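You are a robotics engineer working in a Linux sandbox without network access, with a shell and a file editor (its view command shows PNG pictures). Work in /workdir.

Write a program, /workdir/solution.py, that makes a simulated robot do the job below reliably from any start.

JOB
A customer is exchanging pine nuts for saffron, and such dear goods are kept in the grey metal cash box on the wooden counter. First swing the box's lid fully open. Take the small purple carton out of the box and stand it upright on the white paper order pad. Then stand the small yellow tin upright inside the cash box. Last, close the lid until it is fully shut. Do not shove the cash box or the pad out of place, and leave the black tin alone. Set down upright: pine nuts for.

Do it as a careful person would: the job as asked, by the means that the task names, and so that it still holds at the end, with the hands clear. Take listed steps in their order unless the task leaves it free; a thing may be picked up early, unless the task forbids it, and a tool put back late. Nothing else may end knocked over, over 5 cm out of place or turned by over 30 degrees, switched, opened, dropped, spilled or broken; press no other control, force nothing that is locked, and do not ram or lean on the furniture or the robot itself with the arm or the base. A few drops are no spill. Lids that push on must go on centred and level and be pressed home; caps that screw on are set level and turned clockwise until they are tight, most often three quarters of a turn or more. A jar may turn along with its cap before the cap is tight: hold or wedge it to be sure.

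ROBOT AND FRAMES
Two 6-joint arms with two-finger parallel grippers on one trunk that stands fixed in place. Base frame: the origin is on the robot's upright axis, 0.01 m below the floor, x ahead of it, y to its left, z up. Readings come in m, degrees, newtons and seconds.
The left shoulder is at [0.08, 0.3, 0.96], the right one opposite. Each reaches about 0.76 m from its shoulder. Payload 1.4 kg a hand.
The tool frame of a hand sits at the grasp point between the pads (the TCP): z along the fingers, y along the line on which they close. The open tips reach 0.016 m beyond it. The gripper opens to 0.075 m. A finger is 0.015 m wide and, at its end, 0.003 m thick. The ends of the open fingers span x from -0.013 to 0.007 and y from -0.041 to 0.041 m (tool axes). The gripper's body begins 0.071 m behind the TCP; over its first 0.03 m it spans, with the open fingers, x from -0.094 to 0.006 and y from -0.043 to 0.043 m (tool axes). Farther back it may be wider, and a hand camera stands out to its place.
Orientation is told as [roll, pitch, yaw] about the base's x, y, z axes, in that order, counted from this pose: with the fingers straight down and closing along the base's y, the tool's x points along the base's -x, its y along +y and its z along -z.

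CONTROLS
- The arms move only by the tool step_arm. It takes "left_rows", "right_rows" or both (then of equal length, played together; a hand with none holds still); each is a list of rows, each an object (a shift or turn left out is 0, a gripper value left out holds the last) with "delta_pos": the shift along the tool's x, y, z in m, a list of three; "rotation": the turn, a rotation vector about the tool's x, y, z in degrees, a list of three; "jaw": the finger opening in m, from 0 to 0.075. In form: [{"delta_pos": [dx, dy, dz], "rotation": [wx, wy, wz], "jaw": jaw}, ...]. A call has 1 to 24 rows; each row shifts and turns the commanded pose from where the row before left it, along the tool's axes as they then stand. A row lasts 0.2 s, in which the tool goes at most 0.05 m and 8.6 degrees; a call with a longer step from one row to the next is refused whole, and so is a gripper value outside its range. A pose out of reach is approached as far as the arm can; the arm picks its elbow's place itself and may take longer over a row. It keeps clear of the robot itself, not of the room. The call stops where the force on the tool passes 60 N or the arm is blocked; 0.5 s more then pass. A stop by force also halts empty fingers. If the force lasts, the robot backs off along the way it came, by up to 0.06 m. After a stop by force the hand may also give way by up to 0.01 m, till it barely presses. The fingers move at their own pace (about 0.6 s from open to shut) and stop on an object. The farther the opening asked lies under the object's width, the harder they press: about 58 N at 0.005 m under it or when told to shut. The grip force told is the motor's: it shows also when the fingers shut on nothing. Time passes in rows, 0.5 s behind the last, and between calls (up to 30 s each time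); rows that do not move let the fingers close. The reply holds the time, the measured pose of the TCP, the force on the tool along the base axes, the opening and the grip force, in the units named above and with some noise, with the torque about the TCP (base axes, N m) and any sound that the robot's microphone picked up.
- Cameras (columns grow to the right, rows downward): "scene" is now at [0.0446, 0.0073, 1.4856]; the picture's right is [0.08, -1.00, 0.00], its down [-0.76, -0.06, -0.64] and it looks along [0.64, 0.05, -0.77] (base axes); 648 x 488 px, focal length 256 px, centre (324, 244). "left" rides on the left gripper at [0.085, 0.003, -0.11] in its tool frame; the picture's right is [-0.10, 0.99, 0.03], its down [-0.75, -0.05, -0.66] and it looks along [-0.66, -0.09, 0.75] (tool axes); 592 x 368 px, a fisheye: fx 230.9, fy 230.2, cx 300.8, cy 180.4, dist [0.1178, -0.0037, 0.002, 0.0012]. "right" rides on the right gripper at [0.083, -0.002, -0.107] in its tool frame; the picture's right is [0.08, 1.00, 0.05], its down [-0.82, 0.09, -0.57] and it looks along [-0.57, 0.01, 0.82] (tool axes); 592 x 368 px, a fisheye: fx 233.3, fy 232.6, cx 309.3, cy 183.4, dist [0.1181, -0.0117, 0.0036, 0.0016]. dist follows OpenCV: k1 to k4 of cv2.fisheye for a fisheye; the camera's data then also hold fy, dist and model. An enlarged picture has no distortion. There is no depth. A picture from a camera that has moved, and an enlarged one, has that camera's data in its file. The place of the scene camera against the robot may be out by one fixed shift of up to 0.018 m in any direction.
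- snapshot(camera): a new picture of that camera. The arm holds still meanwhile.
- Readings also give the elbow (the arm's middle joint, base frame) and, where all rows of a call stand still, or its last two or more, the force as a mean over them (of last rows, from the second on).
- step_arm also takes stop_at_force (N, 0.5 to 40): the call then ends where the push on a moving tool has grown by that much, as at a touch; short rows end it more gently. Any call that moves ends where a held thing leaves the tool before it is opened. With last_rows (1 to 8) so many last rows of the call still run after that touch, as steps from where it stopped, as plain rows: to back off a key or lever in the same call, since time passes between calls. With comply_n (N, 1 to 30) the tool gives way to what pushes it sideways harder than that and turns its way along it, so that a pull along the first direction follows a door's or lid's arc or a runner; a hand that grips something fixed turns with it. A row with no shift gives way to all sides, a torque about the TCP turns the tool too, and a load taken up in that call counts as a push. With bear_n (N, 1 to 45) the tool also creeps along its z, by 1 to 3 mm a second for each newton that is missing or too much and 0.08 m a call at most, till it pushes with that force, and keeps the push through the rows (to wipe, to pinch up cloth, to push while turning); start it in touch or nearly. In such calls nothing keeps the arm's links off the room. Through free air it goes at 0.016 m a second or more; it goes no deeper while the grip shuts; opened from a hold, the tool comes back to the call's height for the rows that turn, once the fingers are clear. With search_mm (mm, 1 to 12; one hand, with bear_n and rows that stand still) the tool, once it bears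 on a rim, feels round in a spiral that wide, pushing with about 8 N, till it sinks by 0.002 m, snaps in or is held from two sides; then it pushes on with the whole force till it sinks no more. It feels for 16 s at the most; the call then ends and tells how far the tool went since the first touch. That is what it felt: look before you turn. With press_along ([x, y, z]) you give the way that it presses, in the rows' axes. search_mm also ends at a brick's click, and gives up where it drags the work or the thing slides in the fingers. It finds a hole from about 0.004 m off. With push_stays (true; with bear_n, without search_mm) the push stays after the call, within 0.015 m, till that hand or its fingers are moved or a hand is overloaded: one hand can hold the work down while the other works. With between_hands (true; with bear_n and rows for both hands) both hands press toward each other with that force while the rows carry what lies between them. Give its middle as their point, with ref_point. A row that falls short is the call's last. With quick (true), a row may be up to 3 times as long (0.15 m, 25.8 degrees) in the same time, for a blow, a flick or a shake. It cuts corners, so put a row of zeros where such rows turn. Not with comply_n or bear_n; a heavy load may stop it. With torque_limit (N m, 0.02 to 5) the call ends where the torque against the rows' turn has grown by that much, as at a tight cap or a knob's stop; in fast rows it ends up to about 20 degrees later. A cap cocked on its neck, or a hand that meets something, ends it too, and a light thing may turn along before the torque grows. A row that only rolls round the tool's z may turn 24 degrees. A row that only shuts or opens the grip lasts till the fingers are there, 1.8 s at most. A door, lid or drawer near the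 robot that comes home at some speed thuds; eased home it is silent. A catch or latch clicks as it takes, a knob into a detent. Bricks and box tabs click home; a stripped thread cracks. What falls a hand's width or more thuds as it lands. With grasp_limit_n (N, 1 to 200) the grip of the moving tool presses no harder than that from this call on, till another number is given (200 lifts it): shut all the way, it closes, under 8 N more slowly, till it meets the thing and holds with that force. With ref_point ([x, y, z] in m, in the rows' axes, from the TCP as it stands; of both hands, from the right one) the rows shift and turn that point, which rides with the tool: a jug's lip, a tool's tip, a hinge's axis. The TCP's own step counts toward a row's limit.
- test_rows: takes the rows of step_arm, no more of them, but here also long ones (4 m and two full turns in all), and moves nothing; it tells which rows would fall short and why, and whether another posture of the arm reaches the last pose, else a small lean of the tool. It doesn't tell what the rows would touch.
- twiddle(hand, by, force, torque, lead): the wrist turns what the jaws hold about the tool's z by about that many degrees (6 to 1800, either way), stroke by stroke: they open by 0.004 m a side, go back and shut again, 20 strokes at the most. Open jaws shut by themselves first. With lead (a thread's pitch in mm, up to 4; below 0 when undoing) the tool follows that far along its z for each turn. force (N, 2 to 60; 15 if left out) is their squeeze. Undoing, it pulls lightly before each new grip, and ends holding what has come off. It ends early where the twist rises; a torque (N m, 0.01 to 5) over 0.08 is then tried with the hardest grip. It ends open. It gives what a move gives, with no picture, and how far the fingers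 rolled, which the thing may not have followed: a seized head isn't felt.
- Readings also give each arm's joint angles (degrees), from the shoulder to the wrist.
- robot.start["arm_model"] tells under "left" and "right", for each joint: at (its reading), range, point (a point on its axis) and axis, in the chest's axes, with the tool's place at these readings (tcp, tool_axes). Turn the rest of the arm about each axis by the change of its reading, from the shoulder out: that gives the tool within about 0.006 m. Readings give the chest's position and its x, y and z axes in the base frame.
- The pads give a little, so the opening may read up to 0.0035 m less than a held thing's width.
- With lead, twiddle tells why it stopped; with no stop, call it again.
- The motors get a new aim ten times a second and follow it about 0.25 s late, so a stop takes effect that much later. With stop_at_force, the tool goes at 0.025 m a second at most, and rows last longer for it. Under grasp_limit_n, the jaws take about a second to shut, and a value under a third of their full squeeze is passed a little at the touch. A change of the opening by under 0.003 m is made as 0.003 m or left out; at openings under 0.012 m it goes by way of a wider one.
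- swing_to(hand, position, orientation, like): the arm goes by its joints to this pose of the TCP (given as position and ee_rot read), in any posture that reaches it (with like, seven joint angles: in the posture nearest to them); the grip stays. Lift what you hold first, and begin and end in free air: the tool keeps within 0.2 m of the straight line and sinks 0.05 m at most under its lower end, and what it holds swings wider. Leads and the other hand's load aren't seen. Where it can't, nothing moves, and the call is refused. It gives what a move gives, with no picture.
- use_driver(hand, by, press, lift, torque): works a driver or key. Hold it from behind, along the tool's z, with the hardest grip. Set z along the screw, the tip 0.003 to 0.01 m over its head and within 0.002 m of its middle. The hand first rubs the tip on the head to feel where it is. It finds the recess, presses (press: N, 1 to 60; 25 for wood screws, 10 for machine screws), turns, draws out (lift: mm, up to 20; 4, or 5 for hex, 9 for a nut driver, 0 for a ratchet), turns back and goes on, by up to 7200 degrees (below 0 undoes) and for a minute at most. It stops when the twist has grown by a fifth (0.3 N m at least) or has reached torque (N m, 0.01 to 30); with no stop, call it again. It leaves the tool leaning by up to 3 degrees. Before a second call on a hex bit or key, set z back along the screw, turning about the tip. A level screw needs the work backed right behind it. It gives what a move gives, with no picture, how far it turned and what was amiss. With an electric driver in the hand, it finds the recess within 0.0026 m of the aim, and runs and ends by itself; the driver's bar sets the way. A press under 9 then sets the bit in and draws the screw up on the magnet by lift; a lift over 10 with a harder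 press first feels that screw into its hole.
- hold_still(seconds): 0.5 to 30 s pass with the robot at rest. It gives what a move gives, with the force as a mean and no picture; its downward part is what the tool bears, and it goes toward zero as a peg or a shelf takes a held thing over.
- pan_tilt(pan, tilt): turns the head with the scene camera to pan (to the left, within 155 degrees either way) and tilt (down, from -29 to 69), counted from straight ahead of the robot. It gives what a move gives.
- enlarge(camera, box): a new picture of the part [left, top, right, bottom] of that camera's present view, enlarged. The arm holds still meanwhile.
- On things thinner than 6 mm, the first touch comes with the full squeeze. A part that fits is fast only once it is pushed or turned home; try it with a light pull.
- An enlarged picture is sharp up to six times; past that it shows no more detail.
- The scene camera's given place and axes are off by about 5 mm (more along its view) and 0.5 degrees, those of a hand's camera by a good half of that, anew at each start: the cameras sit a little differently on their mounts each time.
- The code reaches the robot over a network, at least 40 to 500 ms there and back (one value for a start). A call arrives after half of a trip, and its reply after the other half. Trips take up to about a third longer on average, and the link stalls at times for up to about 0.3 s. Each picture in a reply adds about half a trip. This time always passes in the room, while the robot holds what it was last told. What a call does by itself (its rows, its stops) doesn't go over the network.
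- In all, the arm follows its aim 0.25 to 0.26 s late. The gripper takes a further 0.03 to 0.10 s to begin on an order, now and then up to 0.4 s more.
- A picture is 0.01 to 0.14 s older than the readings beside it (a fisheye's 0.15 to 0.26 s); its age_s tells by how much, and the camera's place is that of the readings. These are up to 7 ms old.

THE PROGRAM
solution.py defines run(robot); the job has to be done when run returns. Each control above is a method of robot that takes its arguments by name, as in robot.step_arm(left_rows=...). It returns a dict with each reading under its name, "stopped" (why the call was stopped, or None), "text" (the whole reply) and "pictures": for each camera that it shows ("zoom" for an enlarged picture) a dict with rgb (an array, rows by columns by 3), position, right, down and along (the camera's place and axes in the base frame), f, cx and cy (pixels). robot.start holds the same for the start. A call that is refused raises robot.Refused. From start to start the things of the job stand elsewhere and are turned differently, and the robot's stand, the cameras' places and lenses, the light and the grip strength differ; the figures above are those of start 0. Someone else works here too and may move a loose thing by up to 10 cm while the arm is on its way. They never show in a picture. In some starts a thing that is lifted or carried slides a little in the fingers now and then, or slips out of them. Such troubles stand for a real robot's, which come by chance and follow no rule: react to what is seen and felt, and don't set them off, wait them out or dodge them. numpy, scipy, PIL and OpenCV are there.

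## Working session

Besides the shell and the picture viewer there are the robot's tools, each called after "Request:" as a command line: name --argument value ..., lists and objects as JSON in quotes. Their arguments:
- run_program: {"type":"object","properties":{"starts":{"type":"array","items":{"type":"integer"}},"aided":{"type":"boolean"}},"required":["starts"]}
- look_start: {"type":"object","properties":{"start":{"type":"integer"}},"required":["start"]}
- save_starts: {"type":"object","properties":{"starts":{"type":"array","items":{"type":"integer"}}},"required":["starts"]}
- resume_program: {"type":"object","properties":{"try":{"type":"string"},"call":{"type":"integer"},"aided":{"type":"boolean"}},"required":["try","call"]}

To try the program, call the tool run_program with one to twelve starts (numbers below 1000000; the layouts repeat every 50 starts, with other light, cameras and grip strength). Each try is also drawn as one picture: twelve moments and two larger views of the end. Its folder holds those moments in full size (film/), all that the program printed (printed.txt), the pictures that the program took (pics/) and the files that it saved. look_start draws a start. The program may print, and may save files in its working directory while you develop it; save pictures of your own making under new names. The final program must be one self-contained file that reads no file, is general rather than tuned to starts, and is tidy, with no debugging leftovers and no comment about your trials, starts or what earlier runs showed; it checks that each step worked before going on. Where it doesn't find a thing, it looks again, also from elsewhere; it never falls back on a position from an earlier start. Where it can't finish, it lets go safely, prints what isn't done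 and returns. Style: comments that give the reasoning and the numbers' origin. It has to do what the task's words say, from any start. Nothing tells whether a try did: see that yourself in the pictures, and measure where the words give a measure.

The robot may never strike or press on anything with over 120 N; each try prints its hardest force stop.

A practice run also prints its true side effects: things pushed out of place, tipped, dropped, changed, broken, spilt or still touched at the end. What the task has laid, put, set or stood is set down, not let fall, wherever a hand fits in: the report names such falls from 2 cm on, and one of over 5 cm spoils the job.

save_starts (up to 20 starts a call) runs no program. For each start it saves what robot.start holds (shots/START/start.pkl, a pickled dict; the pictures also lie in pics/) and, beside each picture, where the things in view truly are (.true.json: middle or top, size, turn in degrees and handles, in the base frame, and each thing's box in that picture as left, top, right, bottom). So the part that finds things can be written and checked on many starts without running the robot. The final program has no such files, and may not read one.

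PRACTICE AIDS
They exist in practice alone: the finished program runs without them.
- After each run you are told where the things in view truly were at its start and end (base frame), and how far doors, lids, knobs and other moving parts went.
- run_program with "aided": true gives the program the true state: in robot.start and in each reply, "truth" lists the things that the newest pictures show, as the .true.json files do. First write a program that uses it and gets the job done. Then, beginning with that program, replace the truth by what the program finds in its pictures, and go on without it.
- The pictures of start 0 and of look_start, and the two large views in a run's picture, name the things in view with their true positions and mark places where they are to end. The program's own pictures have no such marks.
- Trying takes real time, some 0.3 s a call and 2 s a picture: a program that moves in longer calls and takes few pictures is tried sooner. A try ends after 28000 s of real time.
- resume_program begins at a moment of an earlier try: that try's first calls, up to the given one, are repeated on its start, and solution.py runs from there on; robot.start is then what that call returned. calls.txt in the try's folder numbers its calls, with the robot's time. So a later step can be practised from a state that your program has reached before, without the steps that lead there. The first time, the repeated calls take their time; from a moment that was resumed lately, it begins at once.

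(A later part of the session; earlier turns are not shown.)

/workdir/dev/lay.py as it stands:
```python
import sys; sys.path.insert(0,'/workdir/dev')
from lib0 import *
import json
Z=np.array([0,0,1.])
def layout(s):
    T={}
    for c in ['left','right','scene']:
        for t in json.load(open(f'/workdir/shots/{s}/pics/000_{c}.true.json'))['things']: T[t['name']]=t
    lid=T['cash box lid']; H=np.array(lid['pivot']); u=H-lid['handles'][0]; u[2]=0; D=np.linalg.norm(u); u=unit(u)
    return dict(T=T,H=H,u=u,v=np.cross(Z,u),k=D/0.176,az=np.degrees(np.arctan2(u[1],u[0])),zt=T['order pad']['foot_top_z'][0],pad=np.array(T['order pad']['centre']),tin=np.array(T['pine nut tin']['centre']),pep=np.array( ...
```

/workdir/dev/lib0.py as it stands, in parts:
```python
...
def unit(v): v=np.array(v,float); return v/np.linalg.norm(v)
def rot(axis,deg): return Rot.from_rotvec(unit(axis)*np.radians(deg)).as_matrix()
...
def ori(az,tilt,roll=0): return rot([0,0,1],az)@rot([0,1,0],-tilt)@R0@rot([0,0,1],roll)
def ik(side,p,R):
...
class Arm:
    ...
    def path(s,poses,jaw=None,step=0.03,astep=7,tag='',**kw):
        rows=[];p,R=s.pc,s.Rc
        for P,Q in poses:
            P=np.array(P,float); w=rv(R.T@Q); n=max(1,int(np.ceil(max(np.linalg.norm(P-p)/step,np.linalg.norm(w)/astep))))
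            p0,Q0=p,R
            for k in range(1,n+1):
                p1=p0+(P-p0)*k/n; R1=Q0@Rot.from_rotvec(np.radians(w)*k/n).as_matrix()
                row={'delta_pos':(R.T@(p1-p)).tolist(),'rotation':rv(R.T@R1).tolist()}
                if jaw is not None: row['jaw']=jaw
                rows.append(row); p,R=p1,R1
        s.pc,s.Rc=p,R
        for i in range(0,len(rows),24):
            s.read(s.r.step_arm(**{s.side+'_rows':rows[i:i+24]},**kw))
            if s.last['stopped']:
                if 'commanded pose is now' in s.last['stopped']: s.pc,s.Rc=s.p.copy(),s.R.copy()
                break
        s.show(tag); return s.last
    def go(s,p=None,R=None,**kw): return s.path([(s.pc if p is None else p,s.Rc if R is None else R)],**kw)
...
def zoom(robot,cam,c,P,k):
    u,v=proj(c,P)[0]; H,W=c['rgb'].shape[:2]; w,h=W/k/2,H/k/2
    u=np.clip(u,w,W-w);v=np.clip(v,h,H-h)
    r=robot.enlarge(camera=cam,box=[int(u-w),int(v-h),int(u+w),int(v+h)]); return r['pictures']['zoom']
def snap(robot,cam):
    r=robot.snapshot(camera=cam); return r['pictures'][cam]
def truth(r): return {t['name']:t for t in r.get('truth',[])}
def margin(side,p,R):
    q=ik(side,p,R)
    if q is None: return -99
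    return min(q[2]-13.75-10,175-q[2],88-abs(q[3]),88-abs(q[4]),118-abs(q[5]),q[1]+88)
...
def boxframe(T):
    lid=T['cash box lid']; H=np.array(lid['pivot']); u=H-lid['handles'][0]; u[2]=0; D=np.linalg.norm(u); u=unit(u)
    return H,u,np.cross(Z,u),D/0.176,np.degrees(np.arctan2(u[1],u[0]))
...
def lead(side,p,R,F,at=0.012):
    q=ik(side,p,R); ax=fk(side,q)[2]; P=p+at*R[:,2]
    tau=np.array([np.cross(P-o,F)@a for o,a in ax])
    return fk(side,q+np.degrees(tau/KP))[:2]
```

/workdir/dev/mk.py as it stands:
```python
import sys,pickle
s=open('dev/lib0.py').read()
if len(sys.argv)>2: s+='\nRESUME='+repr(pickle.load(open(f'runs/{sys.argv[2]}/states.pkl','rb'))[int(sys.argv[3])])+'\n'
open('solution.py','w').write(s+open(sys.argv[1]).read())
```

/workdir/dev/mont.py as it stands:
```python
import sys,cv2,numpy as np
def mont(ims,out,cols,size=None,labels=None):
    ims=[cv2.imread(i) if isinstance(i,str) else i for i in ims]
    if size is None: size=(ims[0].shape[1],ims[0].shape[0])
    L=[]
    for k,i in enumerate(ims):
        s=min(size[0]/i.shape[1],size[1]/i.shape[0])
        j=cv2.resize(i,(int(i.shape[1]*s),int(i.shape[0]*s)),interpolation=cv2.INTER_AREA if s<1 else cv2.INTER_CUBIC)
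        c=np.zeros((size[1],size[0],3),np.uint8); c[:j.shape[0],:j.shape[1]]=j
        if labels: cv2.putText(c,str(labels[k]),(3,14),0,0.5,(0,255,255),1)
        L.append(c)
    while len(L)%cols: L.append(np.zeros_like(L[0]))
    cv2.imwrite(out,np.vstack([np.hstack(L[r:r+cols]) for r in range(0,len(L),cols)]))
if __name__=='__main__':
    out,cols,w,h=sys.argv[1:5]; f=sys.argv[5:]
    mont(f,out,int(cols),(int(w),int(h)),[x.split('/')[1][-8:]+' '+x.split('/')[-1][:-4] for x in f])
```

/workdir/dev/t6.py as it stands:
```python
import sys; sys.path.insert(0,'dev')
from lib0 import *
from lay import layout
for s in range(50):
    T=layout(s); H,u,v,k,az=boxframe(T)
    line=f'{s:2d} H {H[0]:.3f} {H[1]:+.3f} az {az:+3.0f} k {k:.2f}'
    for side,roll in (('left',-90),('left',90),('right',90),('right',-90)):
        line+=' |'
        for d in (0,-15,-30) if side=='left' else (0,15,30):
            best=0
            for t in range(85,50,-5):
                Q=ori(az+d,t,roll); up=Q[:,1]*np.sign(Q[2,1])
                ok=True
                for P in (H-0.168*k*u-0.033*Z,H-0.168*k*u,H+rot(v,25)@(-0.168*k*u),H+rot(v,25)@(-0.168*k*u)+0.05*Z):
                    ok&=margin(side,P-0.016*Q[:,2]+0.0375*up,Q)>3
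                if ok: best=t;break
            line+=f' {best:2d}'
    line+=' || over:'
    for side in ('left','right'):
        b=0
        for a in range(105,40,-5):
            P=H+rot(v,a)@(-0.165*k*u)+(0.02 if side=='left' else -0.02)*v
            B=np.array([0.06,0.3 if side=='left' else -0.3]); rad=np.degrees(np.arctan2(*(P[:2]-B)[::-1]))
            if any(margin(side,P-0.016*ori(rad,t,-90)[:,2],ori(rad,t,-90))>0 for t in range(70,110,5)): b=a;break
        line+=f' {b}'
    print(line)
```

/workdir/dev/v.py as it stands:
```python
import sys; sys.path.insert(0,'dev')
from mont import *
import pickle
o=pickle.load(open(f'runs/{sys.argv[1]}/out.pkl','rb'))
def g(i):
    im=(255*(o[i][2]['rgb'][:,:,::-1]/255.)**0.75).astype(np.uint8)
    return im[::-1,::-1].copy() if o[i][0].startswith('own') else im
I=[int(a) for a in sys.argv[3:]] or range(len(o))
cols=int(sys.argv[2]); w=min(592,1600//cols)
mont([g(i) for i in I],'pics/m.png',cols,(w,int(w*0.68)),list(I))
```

```bash
cd /workdir; sed -i "s/T=layout(s); /T=layout(s)['T']; /" dev/t6.py; python dev/t6.py
```

```text
 0 H 0.597 +0.050 az  -8 k 1.00 | 85 85 85 | 85 85 85 | 85 85 85 | 85 85 85 || over: 105 105
 1 H 0.620 +0.057 az  +6 k 1.03 | 85 85 85 | 85 85 85 | 85 85 85 | 85 85 85 || over: 105 105
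 2 H 0.694 +0.147 az -13 k 1.04 | 85 85 85 | 85 85 85 | 85 85 85 |  0  0 85 || over: 105 90
 3 H 0.589 +0.124 az  +1 k 0.94 | 85 85 85 | 85 85 85 | 85 85 85 | 85 85 85 || over: 105 105
 4 H 0.747 +0.168 az  +0 k 1.04 | 85 85 85 | 85 85 85 | 85 85 85 |  0  0 85 || over: 105 65
 5 H 0.539 +0.105 az +14 k 0.99 | 85 85 85 | 85 85 85 | 85 85 85 | 85 85 85 || over: 105 105
 6 H 0.586 +0.077 az +21 k 0.96 | 85 85 85 | 85 85 85 | 85 85 85 | 85 85 85 || over: 105 105
 7 H 0.665 +0.037 az  +5 k 0.94 | 85 85 85 | 85 85 85 | 85 85 85 | 85 85 85 || over: 105 105
 8 H 0.631 +0.060 az  +9 k 1.04 | 85 85 85 | 85 85 85 | 85 85 85 | 85 85 85 || over: 105 105
 9 H 0.661 -0.031 az -12 k 1.04 | 85 85 85 | 85 85 85 | 85 85 85 | 85 85 85 || over: 105 105
10 H 0.643 +0.027 az -10 k 1.04 | 85 85 85 | 85 85 85 | 85 85 85 | 85 85 85 || over: 105 105
11 H 0.712 +0.167 az  -6 k 1.01 | 85 85 85 | 85 85 85 | 85 85 85 |  0  0 85 || over: 105 80
12 H 0.646 -0.029 az  -9 k 0.94 | 85 85 85 | 85 85 85 | 85 85 85 | 85 85 85 || over: 105 105
13 H 0.631 +0.122 az +17 k 0.97 | 85 85 85 | 85 85 85 | 85 85 85 | 85 85 85 || over: 105 105
14 H 0.649 -0.028 az  +5 k 1.05 | 85 85 85 | 85 85 85 | 85 85 85 | 85 85 85 || over: 105 105
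15 H 0.578 +0.124 az  -1 k 0.98 | 85 85 85 | 85 85 85 | 85 85 85 | 85 85 85 || over: 105 105
16 H 0.634 -0.026 az  -7 k 0.97 | 85 85 85 | 85 85 85 | 85 85 85 | 85 85 85 || over: 105 105
17 H 0.688 +0.074 az  +0 k 1.01 | 85 85 85 | 85 85 85 | 85 85 85 | 85 85 85 || over: 105 105
18 H 0.668 +0.092 az  +0 k 0.94 | 85 85 85 | 85 85 85 | 85 85 85 | 85 85 85 || over: 105 105
19 H 0.645 +0.137 az +14 k 0.93 | 85 85 85 | 85 85 85 | 85 85 85 | 85 85 85 || over: 105 105
20 H 0.670 +0.021 az  +2 k 1.03 | 85 85 85 | 85 85 85 | 85 85 85 | 85 85 85 || over: 105 105
21 H 0.684 +0.097 az  +1 k 0.97 | 85 85 85 | 85 85 85 | 85 85 85 | 85 85 85 || over: 105 105
22 H 0.644 +0.108 az +11 k 0.91 | 85 85 85 | 85 85 85 | 85 85 85 | 85 85 85 || over: 105 105
23 H 0.646 -0.037 az  -4 k 1.00 | 85 85 85 | 85 85 85 | 85 85 85 | 85 85 85 || over: 105 105
24 H 0.616 +0.070 az  -1 k 0.91 | 85 85 85 | 85 85 85 | 85 85 85 | 85 85 85 || over: 105 105
25 H 0.647 +0.035 az  +6 k 0.96 | 85 85 85 | 85 85 85 | 85 85 85 | 85 85 85 || over: 105 105
26 H 0.664 +0.143 az  -2 k 0.93 | 85 85 85 | 85 85 85 | 85 85 85 | 85 85 85 || over: 105 105
27 H 0.591 -0.078 az  +4 k 0.91 | 85 85 85 | 85 85 85 | 85 85 85 | 85 85 85 || over: 105 105
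28 H 0.644 +0.044 az  +6 k 0.98 | 85 85 85 | 85 85 85 | 85 85 85 | 85 85 85 || over: 105 105
29 H 0.754 +0.114 az  +8 k 1.05 | 85 85 85 | 85 85 85 | 85 85 85 | 85 85 85 || over: 105 75
30 H 0.619 +0.098 az -21 k 0.92 | 85 85 85 | 85 85 85 |  0 85 85 |  0 85 85 || over: 105 105
31 H 0.662 +0.066 az -13 k 0.98 | 85 85 85 | 85 85 85 | 85 85 85 | 85 85 85 || over: 105 105
32 H 0.667 -0.012 az -18 k 1.03 | 85 85 85 | 85 85 85 | 85 85 85 | 85 85 85 || over: 105 105
33 H 0.635 +0.071 az +21 k 0.94 | 85 85 85 | 85 85 85 | 85 85 85 | 85 85 85 || over: 105 105
34 H 0.626 +0.011 az  +8 k 1.03 | 85 85 85 | 85 85 85 | 85 85 85 | 85 85 85 || over: 105 105
35 H 0.599 +0.046 az  -2 k 0.96 | 85 85 85 | 85 85 85 | 85 85 85 | 85 85 85 || over: 105 105
36 H 0.648 +0.103 az  -2 k 0.94 | 85 85 85 | 85 85 85 | 85 85 85 | 85 85 85 || over: 105 105
37 H 0.576 +0.071 az  +9 k 0.94 | 85 85 85 | 85 85 85 | 85 85 85 | 85 85 85 || over: 105 105
38 H 0.610 +0.023 az +15 k 1.02 | 85 85 85 | 85 85 85 | 85 85 85 | 85 85 85 || over: 105 105
39 H 0.616 +0.025 az  +7 k 0.95 | 85 85 85 | 85 85 85 | 85 85 85 | 85 85 85 || over: 105 105
40 H 0.621 +0.041 az -13 k 1.03 | 85 85 85 | 85 85 85 | 85 85 85 | 85 85 85 || over: 105 105
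41 H 0.578 -0.022 az -14 k 0.91 | 85 85 85 | 85 85 85 | 85 85 85 | 85 85 85 || over: 105 105
42 H 0.636 +0.132 az  +3 k 0.93 | 85 85 85 | 85 85 85 | 85 85 85 | 85 85 85 || over: 105 105
43 H 0.697 -0.036 az  +6 k 0.94 | 85 85 85 | 85 85 85 | 85 85 85 | 85 85 85 || over: 105 105
44 H 0.736 +0.161 az  -6 k 0.95 | 85 85 85 | 85 85 85 | 85 85 85 |  0  0 85 || over: 105 75
45 H 0.636 -0.024 az -20 k 1.03 | 85 85 85 | 85 85 85 | 85 85 85 | 85 85 85 || over: 105 105
46 H 0.683 +0.062 az  -3 k 1.02 | 85 85 85 | 85 85 85 | 85 85 85 | 85 85 85 || over: 105 105
47 H 0.664 +0.089 az -23 k 0.91 | 85 85 85 | 85 85 85 |  0 85 85 |  0  0 85 || over: 105 105
48 H 0.607 +0.029 az  -1 k 0.94 | 85 85 85 | 85 85 85 | 85 85 85 | 85 85 85 || over: 105 105
49 H 0.631 +0.041 az +12 k 0.99 | 85 85 85 | 85 85 85 | 85 85 85 | 85 85 85 || over: 105 105
```

```bash
cd /workdir; sed -i "s/        s.show(tag); return s.last/        if VERB: s.show(tag)\n        return s.last/; s/^LOG=\[\]/VERB=False/" dev/lib0.py
python - <<'EOF'
import sys; sys.path.insert(0,'/workdir/dev')
from lay import *
for s in range(50):
    l=layout(s); d=l['tin']-l['H']; e=l['pep']-l['H']; p=l['pad']-l['H']
    print(s,'tin',np.round([d@l['u'],d@l['v']],2),'pep',np.round([e@l['u'],e@l['v']],2),'pad',np.round([p@l['u'],p@l['v']],2),end=' | ' if s%2==0 else '\n')
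EOF
cat > dev/p8.py <<'EOF'
def frame(A):
    T=truth(A.last); lid=T['cash box lid']; H=np.array(lid['pivot']); c=np.array(T['cash box']['centre']); u=H-c; u[2]=0; u=unit(u)
    return H,u,np.cross(Z,u),np.degrees(np.arctan2(u[1],u[0]))
def main(robot,L,R,out):
    H0,u0,v0,k,az=boxframe(truth(robot.start))
    R.go(R.pc+[-0.02,0,0.2],ori(0,20))
    L.go([0.38,0.3,1.1],ori(0,30),jaw=0.075)
    robot.pan_tilt(pan=5,tilt=50); snap(robot,'scene')
    Q=ori(az-5,80,-90); up=Q[:,1]*np.sign(Q[2,1])
    def tcp(P,Q): return P-0.016*Q[:,2]+0.0375*Q[:,1]*np.sign(Q[2,1])
    L.go(tcp(H0-0.21*k*u0+0.06*Z,Q),Q)
    for pitch,ds in ((0,(0.07,0.09,0.11,0.13,0.149)),(20,(0.03,0.05,0.07,0.09,0.11,0.13,0.149))):
      for d in ds:
        H,u,v,az=frame(L); Q=ori(az-5,80,-90)
        w=H-0.168*k*u-0.035*Z
        L.go(tcp(w-0.03*u,Q),Q); L.go(tcp(w-0.008*u,Q),step=0.005); lag=(L.pc-L.p)@u
        for i in range(10):
            L.go(L.pc+0.002*u)
            if (L.pc-L.p)@u-lag>0.002: break
        tip=L.p+0.016*L.R[:,2]-0.0375*up; p=L.pc.copy(); H1=frame(L)[0]
        hold=H+rot(v,15)@(((tip-H)@u+0.003)*u)
        ph,Qh=lead('left',tcp(hold,Q),Q,2.2*Z)
        L.path([(p+d*unit(Z+0.04*u),rot(v,pitch)@Q),(ph,Qh)],step=0.15,astep=25.7,quick=True)
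        t=truth(L.last); H2=frame(L)[0]
        print(f"pitch {pitch} d {d} tip {(tip-H)@u/k:.4f} {tip[2]-H[2]:.3f} pushed {(H1-H)@u*1000:.0f} lid {t['cash box lid']['now']} tilt {t['cash box']['tilt']} moved {(H2-H1)@u*1000:.0f} {(H2-H1)@v*1000:.0f} yaw {frame(L)[3]-az:.1f} rise {L.p[2]-p[2]:.3f} lag {L.pc[2]-L.p[2]:.3f}",[l for l in L.last['text'].split('\n') if l.startswith(('heard','stop'))])
        L.go(p+(H2-H1)+0.02*Z-0.003*u,Q,step=0.008); h=[l for l in L.last['text'].split('\n') if l.startswith(('heard','stop'))]
        L.go(L.pc-0.03*u)
        if t['cash box lid']['now']>1: print('    lowered',truth(L.last)['cash box lid']['now'],h); break
    print('carton',truth(L.last).get('saffron carton'))
EOF
python dev/mk.py dev/p8.py
```

```text
0 tin [-0.06 -0.2 ] pep [-0.11 -0.39] pad [ 0.06 -0.2 ] | 1 tin [-0.25 -0.25] pep [-0.24 -0.36] pad [-0.03 -0.29]
2 tin [-0.22 -0.3 ] pep [-0.18 -0.4 ] pad [-0.05 -0.31] | 3 tin [-0.16 -0.24] pep [-0.21 -0.39] pad [ 0.   -0.29]
4 tin [-0.25 -0.29] pep [-0.26 -0.36] pad [-0.08 -0.23] | 5 tin [-0.23 -0.22] pep [-0.27 -0.36] pad [-0.01 -0.24]
6 tin [-0.28 -0.21] pep [-0.33 -0.31] pad [-0.13 -0.27] | 7 tin [-0.16 -0.31] pep [-0.26 -0.36] pad [-0.05 -0.24]
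8 tin [-0.2  -0.26] pep [-0.32 -0.36] pad [-0.12 -0.3 ] | 9 tin [-0.25 -0.17] pep [-0.2  -0.41] pad [ 0.   -0.29]
10 tin [-0.2  -0.24] pep [-0.19 -0.39] pad [-0.04 -0.27] | 11 tin [-0.12 -0.22] pep [-0.15 -0.4 ] pad [-0.01 -0.35]
12 tin [-0.2  -0.24] pep [-0.2  -0.38] pad [-0.06 -0.29] | 13 tin [-0.29 -0.24] pep [-0.3  -0.33] pad [-0.15 -0.32]
14 tin [-0.18 -0.22] pep [-0.29 -0.33] pad [-0.04 -0.24] | 15 tin [-0.14 -0.25] pep [-0.17 -0.39] pad [ 0.02 -0.29]
16 tin [-0.13 -0.19] pep [-0.18 -0.38] pad [ 0.03 -0.25] | 17 tin [-0.16 -0.3 ] pep [-0.28 -0.38] pad [-0.04 -0.33]
18 tin [-0.26 -0.23] pep [-0.23 -0.4 ] pad [-0.02 -0.29] | 19 tin [-0.24 -0.03] pep [-0.32 -0.32] pad [-0.16 -0.26]
20 tin [-0.28 -0.25] pep [-0.27 -0.37] pad [-0.04 -0.28] | 21 tin [-0.22 -0.08] pep [-0.22 -0.39] pad [-0.03 -0.23]
22 tin [-0.24 -0.14] pep [-0.26 -0.38] pad [-0.06 -0.35] | 23 tin [-0.24 -0.13] pep [-0.22 -0.39] pad [-0.03 -0.23]
24 tin [-0.11 -0.17] pep [-0.21 -0.37] pad [-0.01 -0.33] | 25 tin [-0.24 -0.23] pep [-0.28 -0.36] pad [-0.11 -0.26]
26 tin [-0.19 -0.28] pep [-0.16 -0.4 ] pad [ 0.06 -0.28] | 27 tin [-0.23 -0.08] pep [-0.28 -0.37] pad [-0.04 -0.28]
28 tin [-0.23 -0.12] pep [-0.28 -0.36] pad [-0.09 -0.26] | 29 tin [-0.25 -0.06] pep [-0.32 -0.35] pad [-0.1  -0.31]
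30 tin [-0.08 -0.22] pep [-0.08 -0.41] pad [ 0.11 -0.17] | 31 tin [-0.12 -0.28] pep [-0.12 -0.4 ] pad [ 0.05 -0.24]
32 tin [-0.18 -0.19] pep [-0.14 -0.41] pad [ 0.01 -0.3 ] | 33 tin [-0.29 -0.09] pep [-0.37 -0.31] pad [-0.18 -0.21]
34 tin [-0.17 -0.26] pep [-0.26 -0.37] pad [-0.02 -0.21] | 35 tin [-0.24 -0.22] pep [-0.23 -0.38] pad [-0.06 -0.29]
36 tin [-0.24 -0.2 ] pep [-0.21 -0.39] pad [-0.04 -0.29] | 37 tin [-0.13 -0.21] pep [-0.27 -0.38] pad [-0.12 -0.31]
38 tin [-0.26 -0.1 ] pep [-0.33 -0.32] pad [-0.14 -0.26] | 39 tin [-0.23 -0.17] pep [-0.27 -0.36] pad [-0.03 -0.3 ]
40 tin [-0.13 -0.24] pep [-0.13 -0.4 ] pad [ 0.03 -0.2 ] | 41 tin [-0.08 -0.2 ] pep [-0.07 -0.42] pad [ 0.08 -0.16]
42 tin [-0.11 -0.18] pep [-0.2  -0.39] pad [-0.03 -0.35] | 43 tin [-0.16 -0.19] pep [-0.28 -0.36] pad [-0.08 -0.24]
44 tin [-0.22 -0.11] pep [-0.17 -0.41] pad [-0.02 -0.24] | 45 tin [-0.19 -0.18] pep [-0.12 -0.39] pad [ 0.02 -0.23]
46 tin [-0.1  -0.17] pep [-0.2  -0.39] pad [ 0.03 -0.24] | 47 tin [-0.22 -0.11] pep [-0.1  -0.41] pad [-0.03 -0.21]
48 tin [-0.24 -0.25] pep [-0.21 -0.39] pad [-0.02 -0.28] | 49 tin [-0.24 -0.19] pep [-0.28 -0.35] pad [-0.08 -0.25]
```

Request:
run_program --starts '[0,2,3,5]' --aided true

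```text
start 0: the program ran to its end; ended at 94 s after 88 calls; force stops 0; side effects: none; picture: runs/021_start0/film.png
truly, at the start (base frame, m): cash box lid middle [0.509, 0.063, 0.988], turned to -0.0 degrees (shut 0.0, open 105.0); saffron carton middle [0.491, 0.065, 0.944], turned 82.0 degrees; order pad middle [0.626, -0.152, 0.914], turned 174.0 degrees; pine nut tin middle [0.506, -0.137, 0.939], turned -167.0 degrees; pepper tin middle [0.435, -0.318, 0.939], turned 79.0 degrees; cash box middle [0.511, 0.063, 0.937], turned -98.0 degrees; cash register void key middle [0.656, -0.343, 1.078], slid to -0.0 (shut 0.0, open 0.004); cash register drawer release key middle [0.662, -0.395, 1.078], slid to -0.0 (shut 0.0, open 0.004); cash register drawer middle [0.683, -0.491, 0.944], slid to 0.0 (shut 0.0, open 0.24); cash register bag key middle [0.706, -0.337, 1.078], slid to -0.0 (shut 0.0, open 0.004)
truly, at the end (base frame, m): cash box lid middle [0.552, 0.048, 0.988], turned to -0.0 degrees (shut 0.0, open 105.0); saffron carton middle [0.533, 0.048, 0.944], turned 89.0 degrees; order pad middle [0.626, -0.152, 0.914], turned 174.0 degrees; pine nut tin middle [0.506, -0.137, 0.939], turned -167.0 degrees; cash box middle [0.555, 0.048, 0.937], turned -90.0 degrees; pepper tin middle [0.435, -0.318, 0.939], turned 79.0 degrees; cash register void key middle [0.656, -0.343, 1.078], slid to -0.0 (shut 0.0, open 0.004); cash register drawer release key middle [0.662, -0.395, 1.078], slid to -0.0 (shut 0.0, open 0.004); cash register bag key middle [0.706, -0.337, 1.078], slid to -0.0 (shut 0.0, open 0.004); cash register juice key middle [0.712, -0.388, 1.078], slid to -0.0 (shut 0.0, open 0.004); cash register total key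 middle [0.675, -0.498, 1.078], slid to -0.0 (shut 0.0, open 0.004)
truly, parts that move: cash box lid turns from 0 (shut) to 105 (open) degrees: -0 at the start, -0 to 17.9 on the way, -0 at the end; cash register void key slides from 0 (shut) to 4 (open) mm: -0 at the start, -0 to -0 on the way, -0 at the end; cash register drawer release key slides from 0 (shut) to 4 (open) mm: -0 at the start, -0 to -0 on the way, -0 at the end; cash register drawer slides from 0 (shut) to 240 (open) mm: 0 at the start, 0 to 0 on the way, 0 at the end; cash register bag key slides from 0 (shut) to 4 (open) mm: -0 at the start, -0 to -0 on the way, -0 at the end; cash register juice key slides from 0 (shut) to 4 (open) mm: -0 at the start, -0 to -0 on the way, -0 at the end; cash register total key slides from 0 (shut) to 4 (open) mm: -0 at the start, -0 to -0 on the way, -0 at the end
pitch 0 d 0.07 tip -0.1671 -0.036 pushed 0 lid 0.1 tilt 0 moved 1 0 yaw 0.7 rise 0.036 lag 0.066 []
pitch 0 d 0.09 tip -0.1672 -0.035 pushed 0 lid 0.1 tilt 4 moved 0 0 yaw -0.5 rise 0.047 lag 0.055 []
pitch 0 d 0.11 tip -0.1670 -0.034 pushed 0 lid 17.9 tilt 0 moved 1 1 yaw 0.7 rise 0.088 lag 0.014 []
    lowered -0.0 ['heard: click']
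pitch 20 d 0.03 tip -0.1670 -0.035 pushed 0 lid 0.1 tilt 3 moved 1 0 yaw -1.2 rise 0.044 lag 0.058 []
pitch 20 d 0.05 tip -0.1669 -0.035 pushed 0 lid 0.1 tilt 3 moved 4 0 yaw 0.1 rise 0.045 lag 0.057 []
pitch 20 d 0.07 tip -0.1676 -0.034 pushed 0 lid 0.1 tilt 2 moved 1 0 yaw -1.3 rise 0.042 lag 0.061 []
pitch 20 d 0.09 tip -0.1677 -0.035 pushed 0 lid 12.8 tilt 0 moved 2 0 yaw 1.3 rise 0.074 lag 0.029 []
    lowered -0.0 ['heard: click']
carton {'name': 'saffron carton', 'centre': [0.533, 0.048, 0.944], 'size': [0.066, 0.035, 0.06], 'yaw': 89.0, 'tilt': 0, 'foot_top_z': [0.914, 0.974]}
calls 88

start 2: the program ran to its end; ended at 69 s after 59 calls; force stops 0; side effects: none; picture: runs/021_start2/film.png
truly, at the start (base frame, m): cash box lid middle [0.603, 0.167, 0.987], turned to -0.0 degrees (shut 0.0, open 105.0); saffron carton middle [0.584, 0.171, 0.941], turned 78.0 degrees; order pad middle [0.576, -0.146, 0.91], turned 11.0 degrees; pine nut tin middle [0.411, -0.099, 0.936], turned 180.0 degrees; pepper tin middle [0.43, -0.199, 0.936], turned 132.0 degrees; cash box middle [0.605, 0.167, 0.934], turned -102.0 degrees; cash register drawer middle [0.647, -0.448, 0.941], slid to 0.0 (shut 0.0, open 0.24); cash register void key middle [0.648, -0.298, 1.075], slid to -0.0 (shut 0.0, open 0.004); cash register drawer release key middle [0.645, -0.35, 1.075], slid to -0.0 (shut 0.0, open 0.004); cash register total key middle [0.638, -0.454, 1.075], slid to -0.0 (shut 0.0, open 0.004); cash register bag key middle [0.698, -0.301, 1.075], slid to -0.0 (shut 0.0, open 0.004); cash register juice key middle [0.695, -0.353, 1.075], slid to -0.0 (shut 0.0, open 0.004); cash register chestnuts key middle [0.692, -0.405, 1.075], slid to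 -0.0 (shut 0.0, open 0.004)
truly, at the end (base frame, m): cash box lid middle [0.641, 0.154, 0.987], turned to -0.0 degrees (shut 0.0, open 105.0); saffron carton middle [0.622, 0.158, 0.941], turned 77.0 degrees; order pad middle [0.576, -0.146, 0.91], turned 11.0 degrees; pine nut tin middle [0.411, -0.099, 0.936], turned 180.0 degrees; cash box middle [0.643, 0.153, 0.934], turned -103.0 degrees; pepper tin middle [0.43, -0.199, 0.936], turned 132.0 degrees; cash register void key middle [0.648, -0.298, 1.075], slid to -0.0 (shut 0.0, open 0.004); cash register drawer release key middle [0.645, -0.35, 1.075], slid to -0.0 (shut 0.0, open 0.004); cash register total key middle [0.638, -0.454, 1.075], slid to -0.0 (shut 0.0, open 0.004); cash register bag key middle [0.698, -0.301, 1.075], slid to -0.0 (shut 0.0, open 0.004); cash register juice key middle [0.695, -0.353, 1.075], slid to -0.0 (shut 0.0, open 0.004); cash register drawer middle [0.647, -0.448, 0.941], slid to 0.0 (shut 0.0, open 0.24); cash register chestnuts key middle [0.692, -0.405, 1.075], slid to -0.0 (shut 0.0, open 0.004); cash register parsley key middle [0.688, -0.457, 1.075], slid to -0.0 (shut 0.0, open 0.004)
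truly, parts that move: cash box lid turns from 0 (shut) to 105 (open) degrees: -0 at the start, -0 to 12.2 on the way, -0 at the end; cash register drawer slides from 0 (shut) to 240 (open) mm: 0 at the start, 0 to 0 on the way, 0 at the end; cash register void key slides from 0 (shut) to 4 (open) mm: -0 at the start, -0 to -0 on the way, -0 at the end; cash register drawer release key slides from 0 (shut) to 4 (open) mm: -0 at the start, -0 to -0 on the way, -0 at the end; cash register total key slides from 0 (shut) to 4 (open) mm: -0 at the start, -0 to -0 on the way, -0 at the end; cash register bag key slides from 0 (shut) to 4 (open) mm: -0 at the start, -0 to -0 on the way, -0 at the end; cash register juice key slides from 0 (shut) to 4 (open) mm: -0 at the start, -0 to -0 on the way, -0 at the end; cash register chestnuts key slides from 0 (shut) to 4 (open) mm: -0 at the start, -0 to -0 on the way, -0 at the end
pitch 0 d 0.07 tip -0.1594 -0.032 pushed 6 lid 0.0 tilt 0 moved -1 -0 yaw 0.0 rise 0.036 lag 0.064 []
pitch 0 d 0.09 tip -0.1654 -0.032 pushed 0 lid 8.1 tilt 0 moved 2 -1 yaw 0.0 rise 0.061 lag 0.041 []
    lowered -0.0 ['heard: click']
pitch 20 d 0.03 tip -0.1597 -0.032 pushed 6 lid 0.1 tilt 0 moved -1 -0 yaw 0.0 rise 0.038 lag 0.063 []
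pitch 20 d 0.05 tip -0.1650 -0.032 pushed 1 lid 12.2 tilt 0 moved 7 -2 yaw -0.6 rise 0.074 lag 0.029 []
    lowered -0.0 ['heard: click']
carton {'name': 'saffron carton', 'centre': [0.622, 0.158, 0.941], 'size': [0.066, 0.035, 0.06], 'yaw': 77.0, 'tilt': 0, 'foot_top_z': [0.911, 0.971]}
calls 59

start 3: the program ran to its end; ended at 84 s after 80 calls; force stops 0; side effects: the hand isn't clear of cash box lid; picture: runs/021_start3/film.png
truly, at the start (base frame, m): cash box lid middle [0.505, 0.123, 0.969], turned to -0.0 degrees (shut 0.0, open 105.0); saffron carton middle [0.488, 0.122, 0.928], turned 91.0 degrees; order pad middle [0.597, -0.168, 0.899], turned -45.0 degrees; pine nut tin middle [0.432, -0.118, 0.924], turned 15.0 degrees; pepper tin middle [0.387, -0.269, 0.924], turned 87.0 degrees; cash box middle [0.507, 0.123, 0.921], turned -89.0 degrees; cash register drawer middle [0.627, -0.498, 0.93], slid to 0.0 (shut 0.0, open 0.24); cash register void key middle [0.615, -0.348, 1.064], slid to -0.0 (shut 0.0, open 0.004); cash register drawer release key middle [0.616, -0.4, 1.064], slid to -0.0 (shut 0.0, open 0.004); cash register total key middle [0.619, -0.504, 1.064], slid to -0.0 (shut 0.0, open 0.004); cash register bag key middle [0.665, -0.347, 1.064], slid to -0.0 (shut 0.0, open 0.004); cash register juice key middle [0.666, -0.399, 1.064], slid to -0.0 (shut 0.0, open 0.004); cash register chestnuts key middle [0.667, -0.451, 1.064], slid to -0.0 (shut 0.0, open 0.004); cash register parsley key middle [0.669, -0.502, 1.064], slid to -0.0 (shut 0.0, open 0.004)
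truly, at the end (base frame, m): cash box lid middle [0.521, 0.121, 0.969], turned to -0.0 degrees (shut 0.0, open 105.0); saffron carton middle [0.504, 0.12, 0.928], turned 91.0 degrees; order pad middle [0.597, -0.168, 0.899], turned -45.0 degrees; pine nut tin middle [0.432, -0.118, 0.924], turned 15.0 degrees; cash box middle [0.523, 0.121, 0.921], turned -89.0 degrees; pepper tin middle [0.387, -0.269, 0.924], turned 87.0 degrees; cash register void key middle [0.615, -0.348, 1.064], slid to -0.0 (shut 0.0, open 0.004); cash register drawer release key middle [0.616, -0.4, 1.064], slid to -0.0 (shut 0.0, open 0.004); cash register total key middle [0.619, -0.504, 1.064], slid to -0.0 (shut 0.0, open 0.004); cash register bag key middle [0.665, -0.347, 1.064], slid to -0.0 (shut 0.0, open 0.004); cash register juice key middle [0.666, -0.399, 1.064], slid to -0.0 (shut 0.0, open 0.004); cash register chestnuts key middle [0.667, -0.451, 1.064], slid to -0.0 (shut 0.0, open 0.004); cash register drawer middle [0.627, -0.498, 0.93], slid to 0.0 (shut 0.0, open 0.24); cash register parsley key middle [0.669, -0.502, 1.064], slid to -0.0 (shut 0.0, open 0.004); cash register granita key middle [0.715, -0.345, 1.064], slid to -0.0 (shut 0.0, open 0.004); cash register wine key middle [0.716, -0.397, 1.064], slid to -0.0 (shut 0.0, open 0.004)
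truly, parts that move: cash box lid turns from 0 (shut) to 105 (open) degrees: -0 at the start, -0 to 25.1 on the way, -0 at the end; cash register drawer slides from 0 (shut) to 240 (open) mm: 0 at the start, 0 to 0 on the way, 0 at the end; cash register void key slides from 0 (shut) to 4 (open) mm: -0 at the start, -0 to -0 on the way, -0 at the end; cash register drawer release key slides from 0 (shut) to 4 (open) mm: -0 at the start, -0 to -0 on the way, -0 at the end; cash register total key slides from 0 (shut) to 4 (open) mm: -0 at the start, -0 to -0 on the way, -0 at the end; cash register bag key slides from 0 (shut) to 4 (open) mm: -0 at the start, -0 to -0 on the way, -0 at the end; cash register juice key slides from 0 (shut) to 4 (open) mm: -0 at the start, -0 to -0 on the way, -0 at the end; cash register chestnuts key slides from 0 (shut) to 4 (open) mm: -0 at the start, -0 to -0 on the way, -0 at the end
pitch 0 d 0.07 tip -0.1576 -0.037 pushed 0 lid 0.1 tilt 9 moved 3 1 yaw -0.0 rise 0.046 lag 0.051 []
pitch 0 d 0.09 tip -0.1572 -0.038 pushed 0 lid 0.0 tilt 11 moved 4 -0 yaw -0.7 rise 0.052 lag 0.045 []
pitch 0 d 0.11 tip -0.1577 -0.037 pushed 0 lid 25.1 tilt 0 moved 0 1 yaw 0.7 rise 0.089 lag 0.008 []
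    lowered -0.0 ['heard: click']
pitch 20 d 0.03 tip -0.1582 -0.036 pushed 0 lid 0.1 tilt 10 moved 6 -0 yaw -1.4 rise 0.050 lag 0.047 []
pitch 20 d 0.05 tip -0.1578 -0.037 pushed 0 lid 19.4 tilt 0 moved 3 -0 yaw 0.7 rise 0.075 lag 0.022 []
    lowered -0.0 ['heard: click']
carton {'name': 'saffron carton', 'centre': [0.504, 0.12, 0.928], 'size': [0.064, 0.034, 0.059], 'yaw': 91.0, 'tilt': 0, 'foot_top_z': [0.899, 0.958]}
calls 80

start 5: the program ran to its end; ended at 123 s after 94 calls; force stops 1, the hardest at 60 N; side effects: cash box was pushed out of place; cash box lid is still touched; picture: runs/021_start5/film.png
truly, at the start (base frame, m): cash box lid middle [0.453, 0.084, 0.968], turned to -0.0 degrees (shut 0.0, open 105.0); saffron carton middle [0.435, 0.08, 0.926], turned 104.0 degrees; order pad middle [0.583, -0.133, 0.895], turned 142.0 degrees; pine nut tin middle [0.368, -0.167, 0.922], turned 52.0 degrees; pepper tin middle [0.363, -0.312, 0.922], turned 44.0 degrees; cash box middle [0.455, 0.085, 0.918], turned -76.0 degrees; cash register total key middle [0.644, -0.451, 1.06], slid to -0.0 (shut 0.0, open 0.004); cash register drawer release key middle [0.632, -0.348, 1.06], slid to -0.0 (shut 0.0, open 0.004); cash register void key middle [0.626, -0.296, 1.06], slid to -0.0 (shut 0.0, open 0.004); cash register drawer middle [0.652, -0.444, 0.926], slid to 0.0 (shut 0.0, open 0.24)
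truly, at the end (base frame, m): cash box lid middle [0.646, 0.077, 0.968], turned to -0.0 degrees (shut 0.0, open 105.0); order pad middle [0.583, -0.133, 0.895], turned 142.0 degrees; pine nut tin middle [0.368, -0.167, 0.922], turned 52.0 degrees; cash box middle [0.648, 0.078, 0.918], turned -53.0 degrees; pepper tin middle [0.363, -0.312, 0.922], turned 44.0 degrees; cash register void key middle [0.626, -0.296, 1.06], slid to -0.0 (shut 0.0, open 0.004); cash register bag key middle [0.676, -0.291, 1.06], slid to -0.0 (shut 0.0, open 0.004); cash register granita key middle [0.726, -0.285, 1.06], slid to -0.0 (shut 0.0, open 0.004); cash register drawer release key middle [0.632, -0.348, 1.06], slid to -0.0 (shut 0.0, open 0.004); cash register juice key middle [0.682, -0.342, 1.06], slid to -0.0 (shut 0.0, open 0.004); cash register wine key middle [0.732, -0.336, 1.06], slid to -0.0 (shut 0.0, open 0.004); cash register total key middle [0.644, -0.451, 1.06], slid to -0.0 (shut 0.0, open 0.004); cash register drawer middle [0.652, -0.444, 0.926], slid to 0.0 (shut 0.0, open 0.24); cash register chestnuts key middle [0.688, -0.394, 1.06], slid to -0.0 (shut 0.0, open 0.004)
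truly, parts that move: cash box lid turns from 0 (shut) to 105 (open) degrees: -0 at the start, -0 to 14.8 on the way, -0 at the end; cash register total key slides from 0 (shut) to 4 (open) mm: -0 at the start, -0 to -0 on the way, -0 at the end; cash register drawer release key slides from 0 (shut) to 4 (open) mm: -0 at the start, -0 to -0 on the way, -0 at the end; cash register void key slides from 0 (shut) to 4 (open) mm: -0 at the start, -0 to -0 on the way, -0 at the end; cash register drawer slides from 0 (shut) to 240 (open) mm: 0 at the start, 0 to 0 on the way, 0 at the end; cash register bag key slides from 0 (shut) to 4 (open) mm: -0 at the start, -0 to -0 on the way, -0 at the end; cash register granita key slides from 0 (shut) to 4 (open) mm: -0 at the start, -0 to -0 on the way, -0 at the end; cash register juice key slides from 0 (shut) to 4 (open) mm: -0 at the start, -0 to -0 on the way, -0 at the end
pitch 0 d 0.07 tip -0.1704 -0.036 pushed 0 lid 0.0 tilt 5 moved 7 -1 yaw 0.3 rise 0.057 lag 0.037 []
pitch 0 d 0.09 tip -0.1703 -0.037 pushed 0 lid 0.0 tilt 6 moved 7 -1 yaw -0.3 rise 0.061 lag 0.033 []
pitch 0 d 0.11 tip -0.1701 -0.037 pushed 0 lid 0.0 tilt 10 moved 11 -1 yaw 0.8 rise 0.073 lag 0.022 []
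pitch 0 d 0.13 tip -0.1695 -0.037 pushed 0 lid 14.8 tilt 0 moved 8 -0 yaw 2.5 rise 0.088 lag 0.007 []
    lowered -0.0 ['heard: click']
pitch 20 d 0.03 tip -0.1707 -0.037 pushed 0 lid -0.0 tilt 0 moved 0 0 yaw 0.0 rise 0.009 lag 0.086 []
pitch 20 d 0.05 tip -0.1596 -0.042 pushed 8 lid -0.0 tilt 0 moved 12 -1 yaw 0.8 rise -0.000 lag 0.094 []
pitch 20 d 0.07 tip -0.1667 -0.038 pushed 5 lid -0.0 tilt 0 moved 0 0 yaw 0.0 rise 0.019 lag 0.079 ['stops so far: 1, the hardest at 60 N']
pitch 20 d 0.09 tip -0.1680 -0.040 pushed 0 lid -0.0 tilt 0 moved 6 0 yaw 2.1 rise 0.003 lag 0.093 ['stops so far: 1, the hardest at 60 N']
pitch 20 d 0.11 tip -0.1653 -0.048 pushed 3 lid -0.0 tilt 0 moved 21 -3 yaw 4.5 rise 0.003 lag 0.092 ['stops so far: 1, the hardest at 60 N']
pitch 20 d 0.13 tip -0.1635 -0.046 pushed 1 lid -0.0 tilt 0 moved 34 -9 yaw 7.1 rise 0.004 lag 0.090 ['stops so far: 1, the hardest at 60 N']
pitch 20 d 0.149 tip -0.1659 -0.044 pushed -1 lid -0.0 tilt 0 moved 33 -15 yaw 5.7 rise 0.003 lag 0.093 ['stops so far: 1, the hardest at 60 N']
carton {'name': 'saffron carton', 'centre': [0.624, 0.066, 0.926], 'size': [0.068, 0.036, 0.062], 'yaw': 125.0, 'tilt': 0, 'foot_top_z': [0.896, 0.957]}
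calls 94
```

```bash
cd /workdir; cat > dev/p9.py <<'EOF'
def main(robot,L,R,out):
    T=truth(robot.start); H,u,v,k,az=boxframe(T); pad=np.array(T['order pad']['centre'])
    R.go(R.pc+[-0.02,0,0.2],ori(0,20))
    L.go([0.38,0.3,1.1],ori(0,30),jaw=0.075)
    robot.pan_tilt(pan=-5,tilt=50); c=snap(robot,'scene'); out.append(('scene',None,c))
    def shot(A):
        r=robot.snapshot(camera=A.side); out.append(('own'+A.side,dict(A.last,truth=r['truth'],pc=A.pc,Rc=A.Rc),r['pictures'][A.side]))
    for A,s in((L,1),(R,-1)):
        home=(A.pc,A.Rc)
        for p,Q in (([0.40,0.10*s,1.08],ori(-25*s,10)),([0.48,0.05*s,1.06],ori(-30*s,35)),([0.45,0.05*s,1.06],ori(0,35)),([0.42,0.10*s,1.06],ori(-80*s,35)),([0.55,0.0,1.08],ori(-35*s,55)),([0.36,0.05*s,1.06],ori(-15*s,70,-90)),([0.36,0.05*s,1.06],ori(-15*s,60,0)),([0.36,0.05*s,1.06],ori(-15*s,70,90))):
            if margin(A.side,p,Q)<1: print('skip',p); continue
            A.go(p,Q); shot(A)
        if A is L:
            p=np.array([0.45,0.02,1.13]); y=unit(p-[0.05,-0.03,0]-c['position']); z=unit(np.cross(y,Z)); z=rot(y,-40)@z; z=z if z[0]>0 else rot(y,80)@z
            Q=np.c_[np.cross(y,z),y,z]; print(ik('left',p,Q))
            if margin('left',p,Q)<0: Q=np.c_[-Q[:,0],-y,z]; print(ik('left',p,Q))
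            if margin('left',p,Q)>0:
                A.go(p,ori(-15,60)); A.go(p,Q,jaw=0); out.append(('side',L.last,zoom(robot,'scene',c,p-0.05*z-0.02*Q[:,0],4)))
                A.go(p,ori(-15,60),jaw=0.075)
        A.go(*home)
EOF
python dev/mk.py dev/p9.py
```

```text
(no output)
```

Request:
run_program --starts '[3,14]' --aided true

```text
start 3: the program ran to its end; ended at 62 s after 38 calls; force stops 0; side effects: none; picture: runs/022_start3/film.png
truly, at the start (base frame, m): cash box lid middle [0.505, 0.123, 0.969], turned to -0.0 degrees (shut 0.0, open 105.0); saffron carton middle [0.488, 0.122, 0.928], turned 91.0 degrees; order pad middle [0.597, -0.168, 0.899], turned -45.0 degrees; pine nut tin middle [0.432, -0.118, 0.924], turned 15.0 degrees; pepper tin middle [0.387, -0.269, 0.924], turned 87.0 degrees; cash box middle [0.507, 0.123, 0.921], turned -89.0 degrees; cash register drawer middle [0.627, -0.498, 0.93], slid to 0.0 (shut 0.0, open 0.24); cash register void key middle [0.615, -0.348, 1.064], slid to -0.0 (shut 0.0, open 0.004); cash register drawer release key middle [0.616, -0.4, 1.064], slid to -0.0 (shut 0.0, open 0.004); cash register total key middle [0.619, -0.504, 1.064], slid to -0.0 (shut 0.0, open 0.004); cash register bag key middle [0.665, -0.347, 1.064], slid to -0.0 (shut 0.0, open 0.004); cash register juice key middle [0.666, -0.399, 1.064], slid to -0.0 (shut 0.0, open 0.004); cash register chestnuts key middle [0.667, -0.451, 1.064], slid to -0.0 (shut 0.0, open 0.004); cash register parsley key middle [0.669, -0.502, 1.064], slid to -0.0 (shut 0.0, open 0.004)
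truly, at the end (base frame, m): cash box lid middle [0.505, 0.123, 0.969], turned to -0.0 degrees (shut 0.0, open 105.0); order pad middle [0.597, -0.168, 0.899], turned -45.0 degrees; pine nut tin middle [0.432, -0.118, 0.924], turned 15.0 degrees; pepper tin middle [0.387, -0.269, 0.924], turned 87.0 degrees; cash box middle [0.507, 0.123, 0.921], turned -89.0 degrees; cash register void key middle [0.615, -0.348, 1.064], slid to -0.0 (shut 0.0, open 0.004); cash register drawer release key middle [0.616, -0.4, 1.064], slid to -0.0 (shut 0.0, open 0.004); cash register total key middle [0.619, -0.504, 1.064], slid to -0.0 (shut 0.0, open 0.004); cash register bag key middle [0.665, -0.347, 1.064], slid to -0.0 (shut 0.0, open 0.004); cash register juice key middle [0.666, -0.399, 1.064], slid to -0.0 (shut 0.0, open 0.004); cash register chestnuts key middle [0.667, -0.451, 1.064], slid to -0.0 (shut 0.0, open 0.004); cash register drawer middle [0.627, -0.498, 0.93], slid to 0.0 (shut 0.0, open 0.24); cash register parsley key middle [0.669, -0.502, 1.064], slid to -0.0 (shut 0.0, open 0.004); cash register granita key middle [0.715, -0.345, 1.064], slid to -0.0 (shut 0.0, open 0.004); cash register wine key middle [0.716, -0.397, 1.064], slid to -0.0 (shut 0.0, open 0.004)
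truly, parts that move: cash box lid turns from 0 (shut) to 105 (open) degrees: -0 at the start, -0 to -0 on the way, -0 at the end; cash register drawer slides from 0 (shut) to 240 (open) mm: 0 at the start, 0 to 0 on the way, 0 at the end; cash register void key slides from 0 (shut) to 4 (open) mm: -0 at the start, -0 to -0 on the way, -0 at the end; cash register drawer release key slides from 0 (shut) to 4 (open) mm: -0 at the start, -0 to -0 on the way, -0 at the end; cash register total key slides from 0 (shut) to 4 (open) mm: -0 at the start, -0 to -0 on the way, -0 at the end; cash register bag key slides from 0 (shut) to 4 (open) mm: -0 at the start, -0 to -0 on the way, -0 at the end; cash register juice key slides from 0 (shut) to 4 (open) mm: -0 at the start, -0 to -0 on the way, -0 at the end; cash register chestnuts key slides from 0 (shut) to 4 (open) mm: -0 at the start, -0 to -0 on the way, -0 at the end
skip [0.4, 0.1, 1.08]
[-23.18411808  16.2507787  130.67329879 -86.9402461  -23.86489746
 -65.34081286]
skip [0.4, -0.1, 1.08]
calls 38

start 14: the program ran to its end; ended at 60 s after 38 calls; force stops 0; side effects: none; picture: runs/022_start14/film.png
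truly, at the start (base frame, m): cash box lid middle [0.555, -0.036, 0.979], turned to -0.0 degrees (shut 0.0, open 105.0); saffron carton middle [0.536, -0.038, 0.931], turned 95.0 degrees; order pad middle [0.632, -0.275, 0.902], turned 98.0 degrees; pine nut tin middle [0.487, -0.267, 0.928], turned -156.0 degrees; pepper tin middle [0.393, -0.384, 0.928], turned 119.0 degrees; cash box middle [0.558, -0.036, 0.926], turned -85.0 degrees; cash register void key middle [0.616, -0.449, 1.066], slid to -0.0 (shut 0.0, open 0.004); cash register drawer release key middle [0.613, -0.501, 1.066], slid to -0.0 (shut 0.0, open 0.004)
truly, at the end (base frame, m): cash box lid middle [0.555, -0.036, 0.979], turned to -0.0 degrees (shut 0.0, open 105.0); order pad middle [0.632, -0.275, 0.902], turned 98.0 degrees; pine nut tin middle [0.487, -0.267, 0.928], turned -156.0 degrees; pepper tin middle [0.393, -0.384, 0.928], turned 119.0 degrees; cash box middle [0.558, -0.036, 0.926], turned -85.0 degrees
truly, parts that move: cash box lid turns from 0 (shut) to 105 (open) degrees: -0 at the start, -0 to -0 on the way, -0 at the end; cash register void key slides from 0 (shut) to 4 (open) mm: -0 at the start, -0 to -0 on the way, -0 at the end; cash register drawer release key slides from 0 (shut) to 4 (open) mm: -0 at the start, -0 to -0 on the way, -0 at the end; cash register bag key slides from 0 (shut) to 4 (open) mm: -0 at the start, -0 to -0 on the way, -0 at the end
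skip [0.4, 0.1, 1.08]
[-23.19463162  16.240006   130.68654452 -86.93551708 -23.83145029
 -65.31809847]
skip [0.4, -0.1, 1.08]
calls 38
```

```bash
cd /workdir; python dev/v.py 022_start3 4
```

```text
(no output)
```

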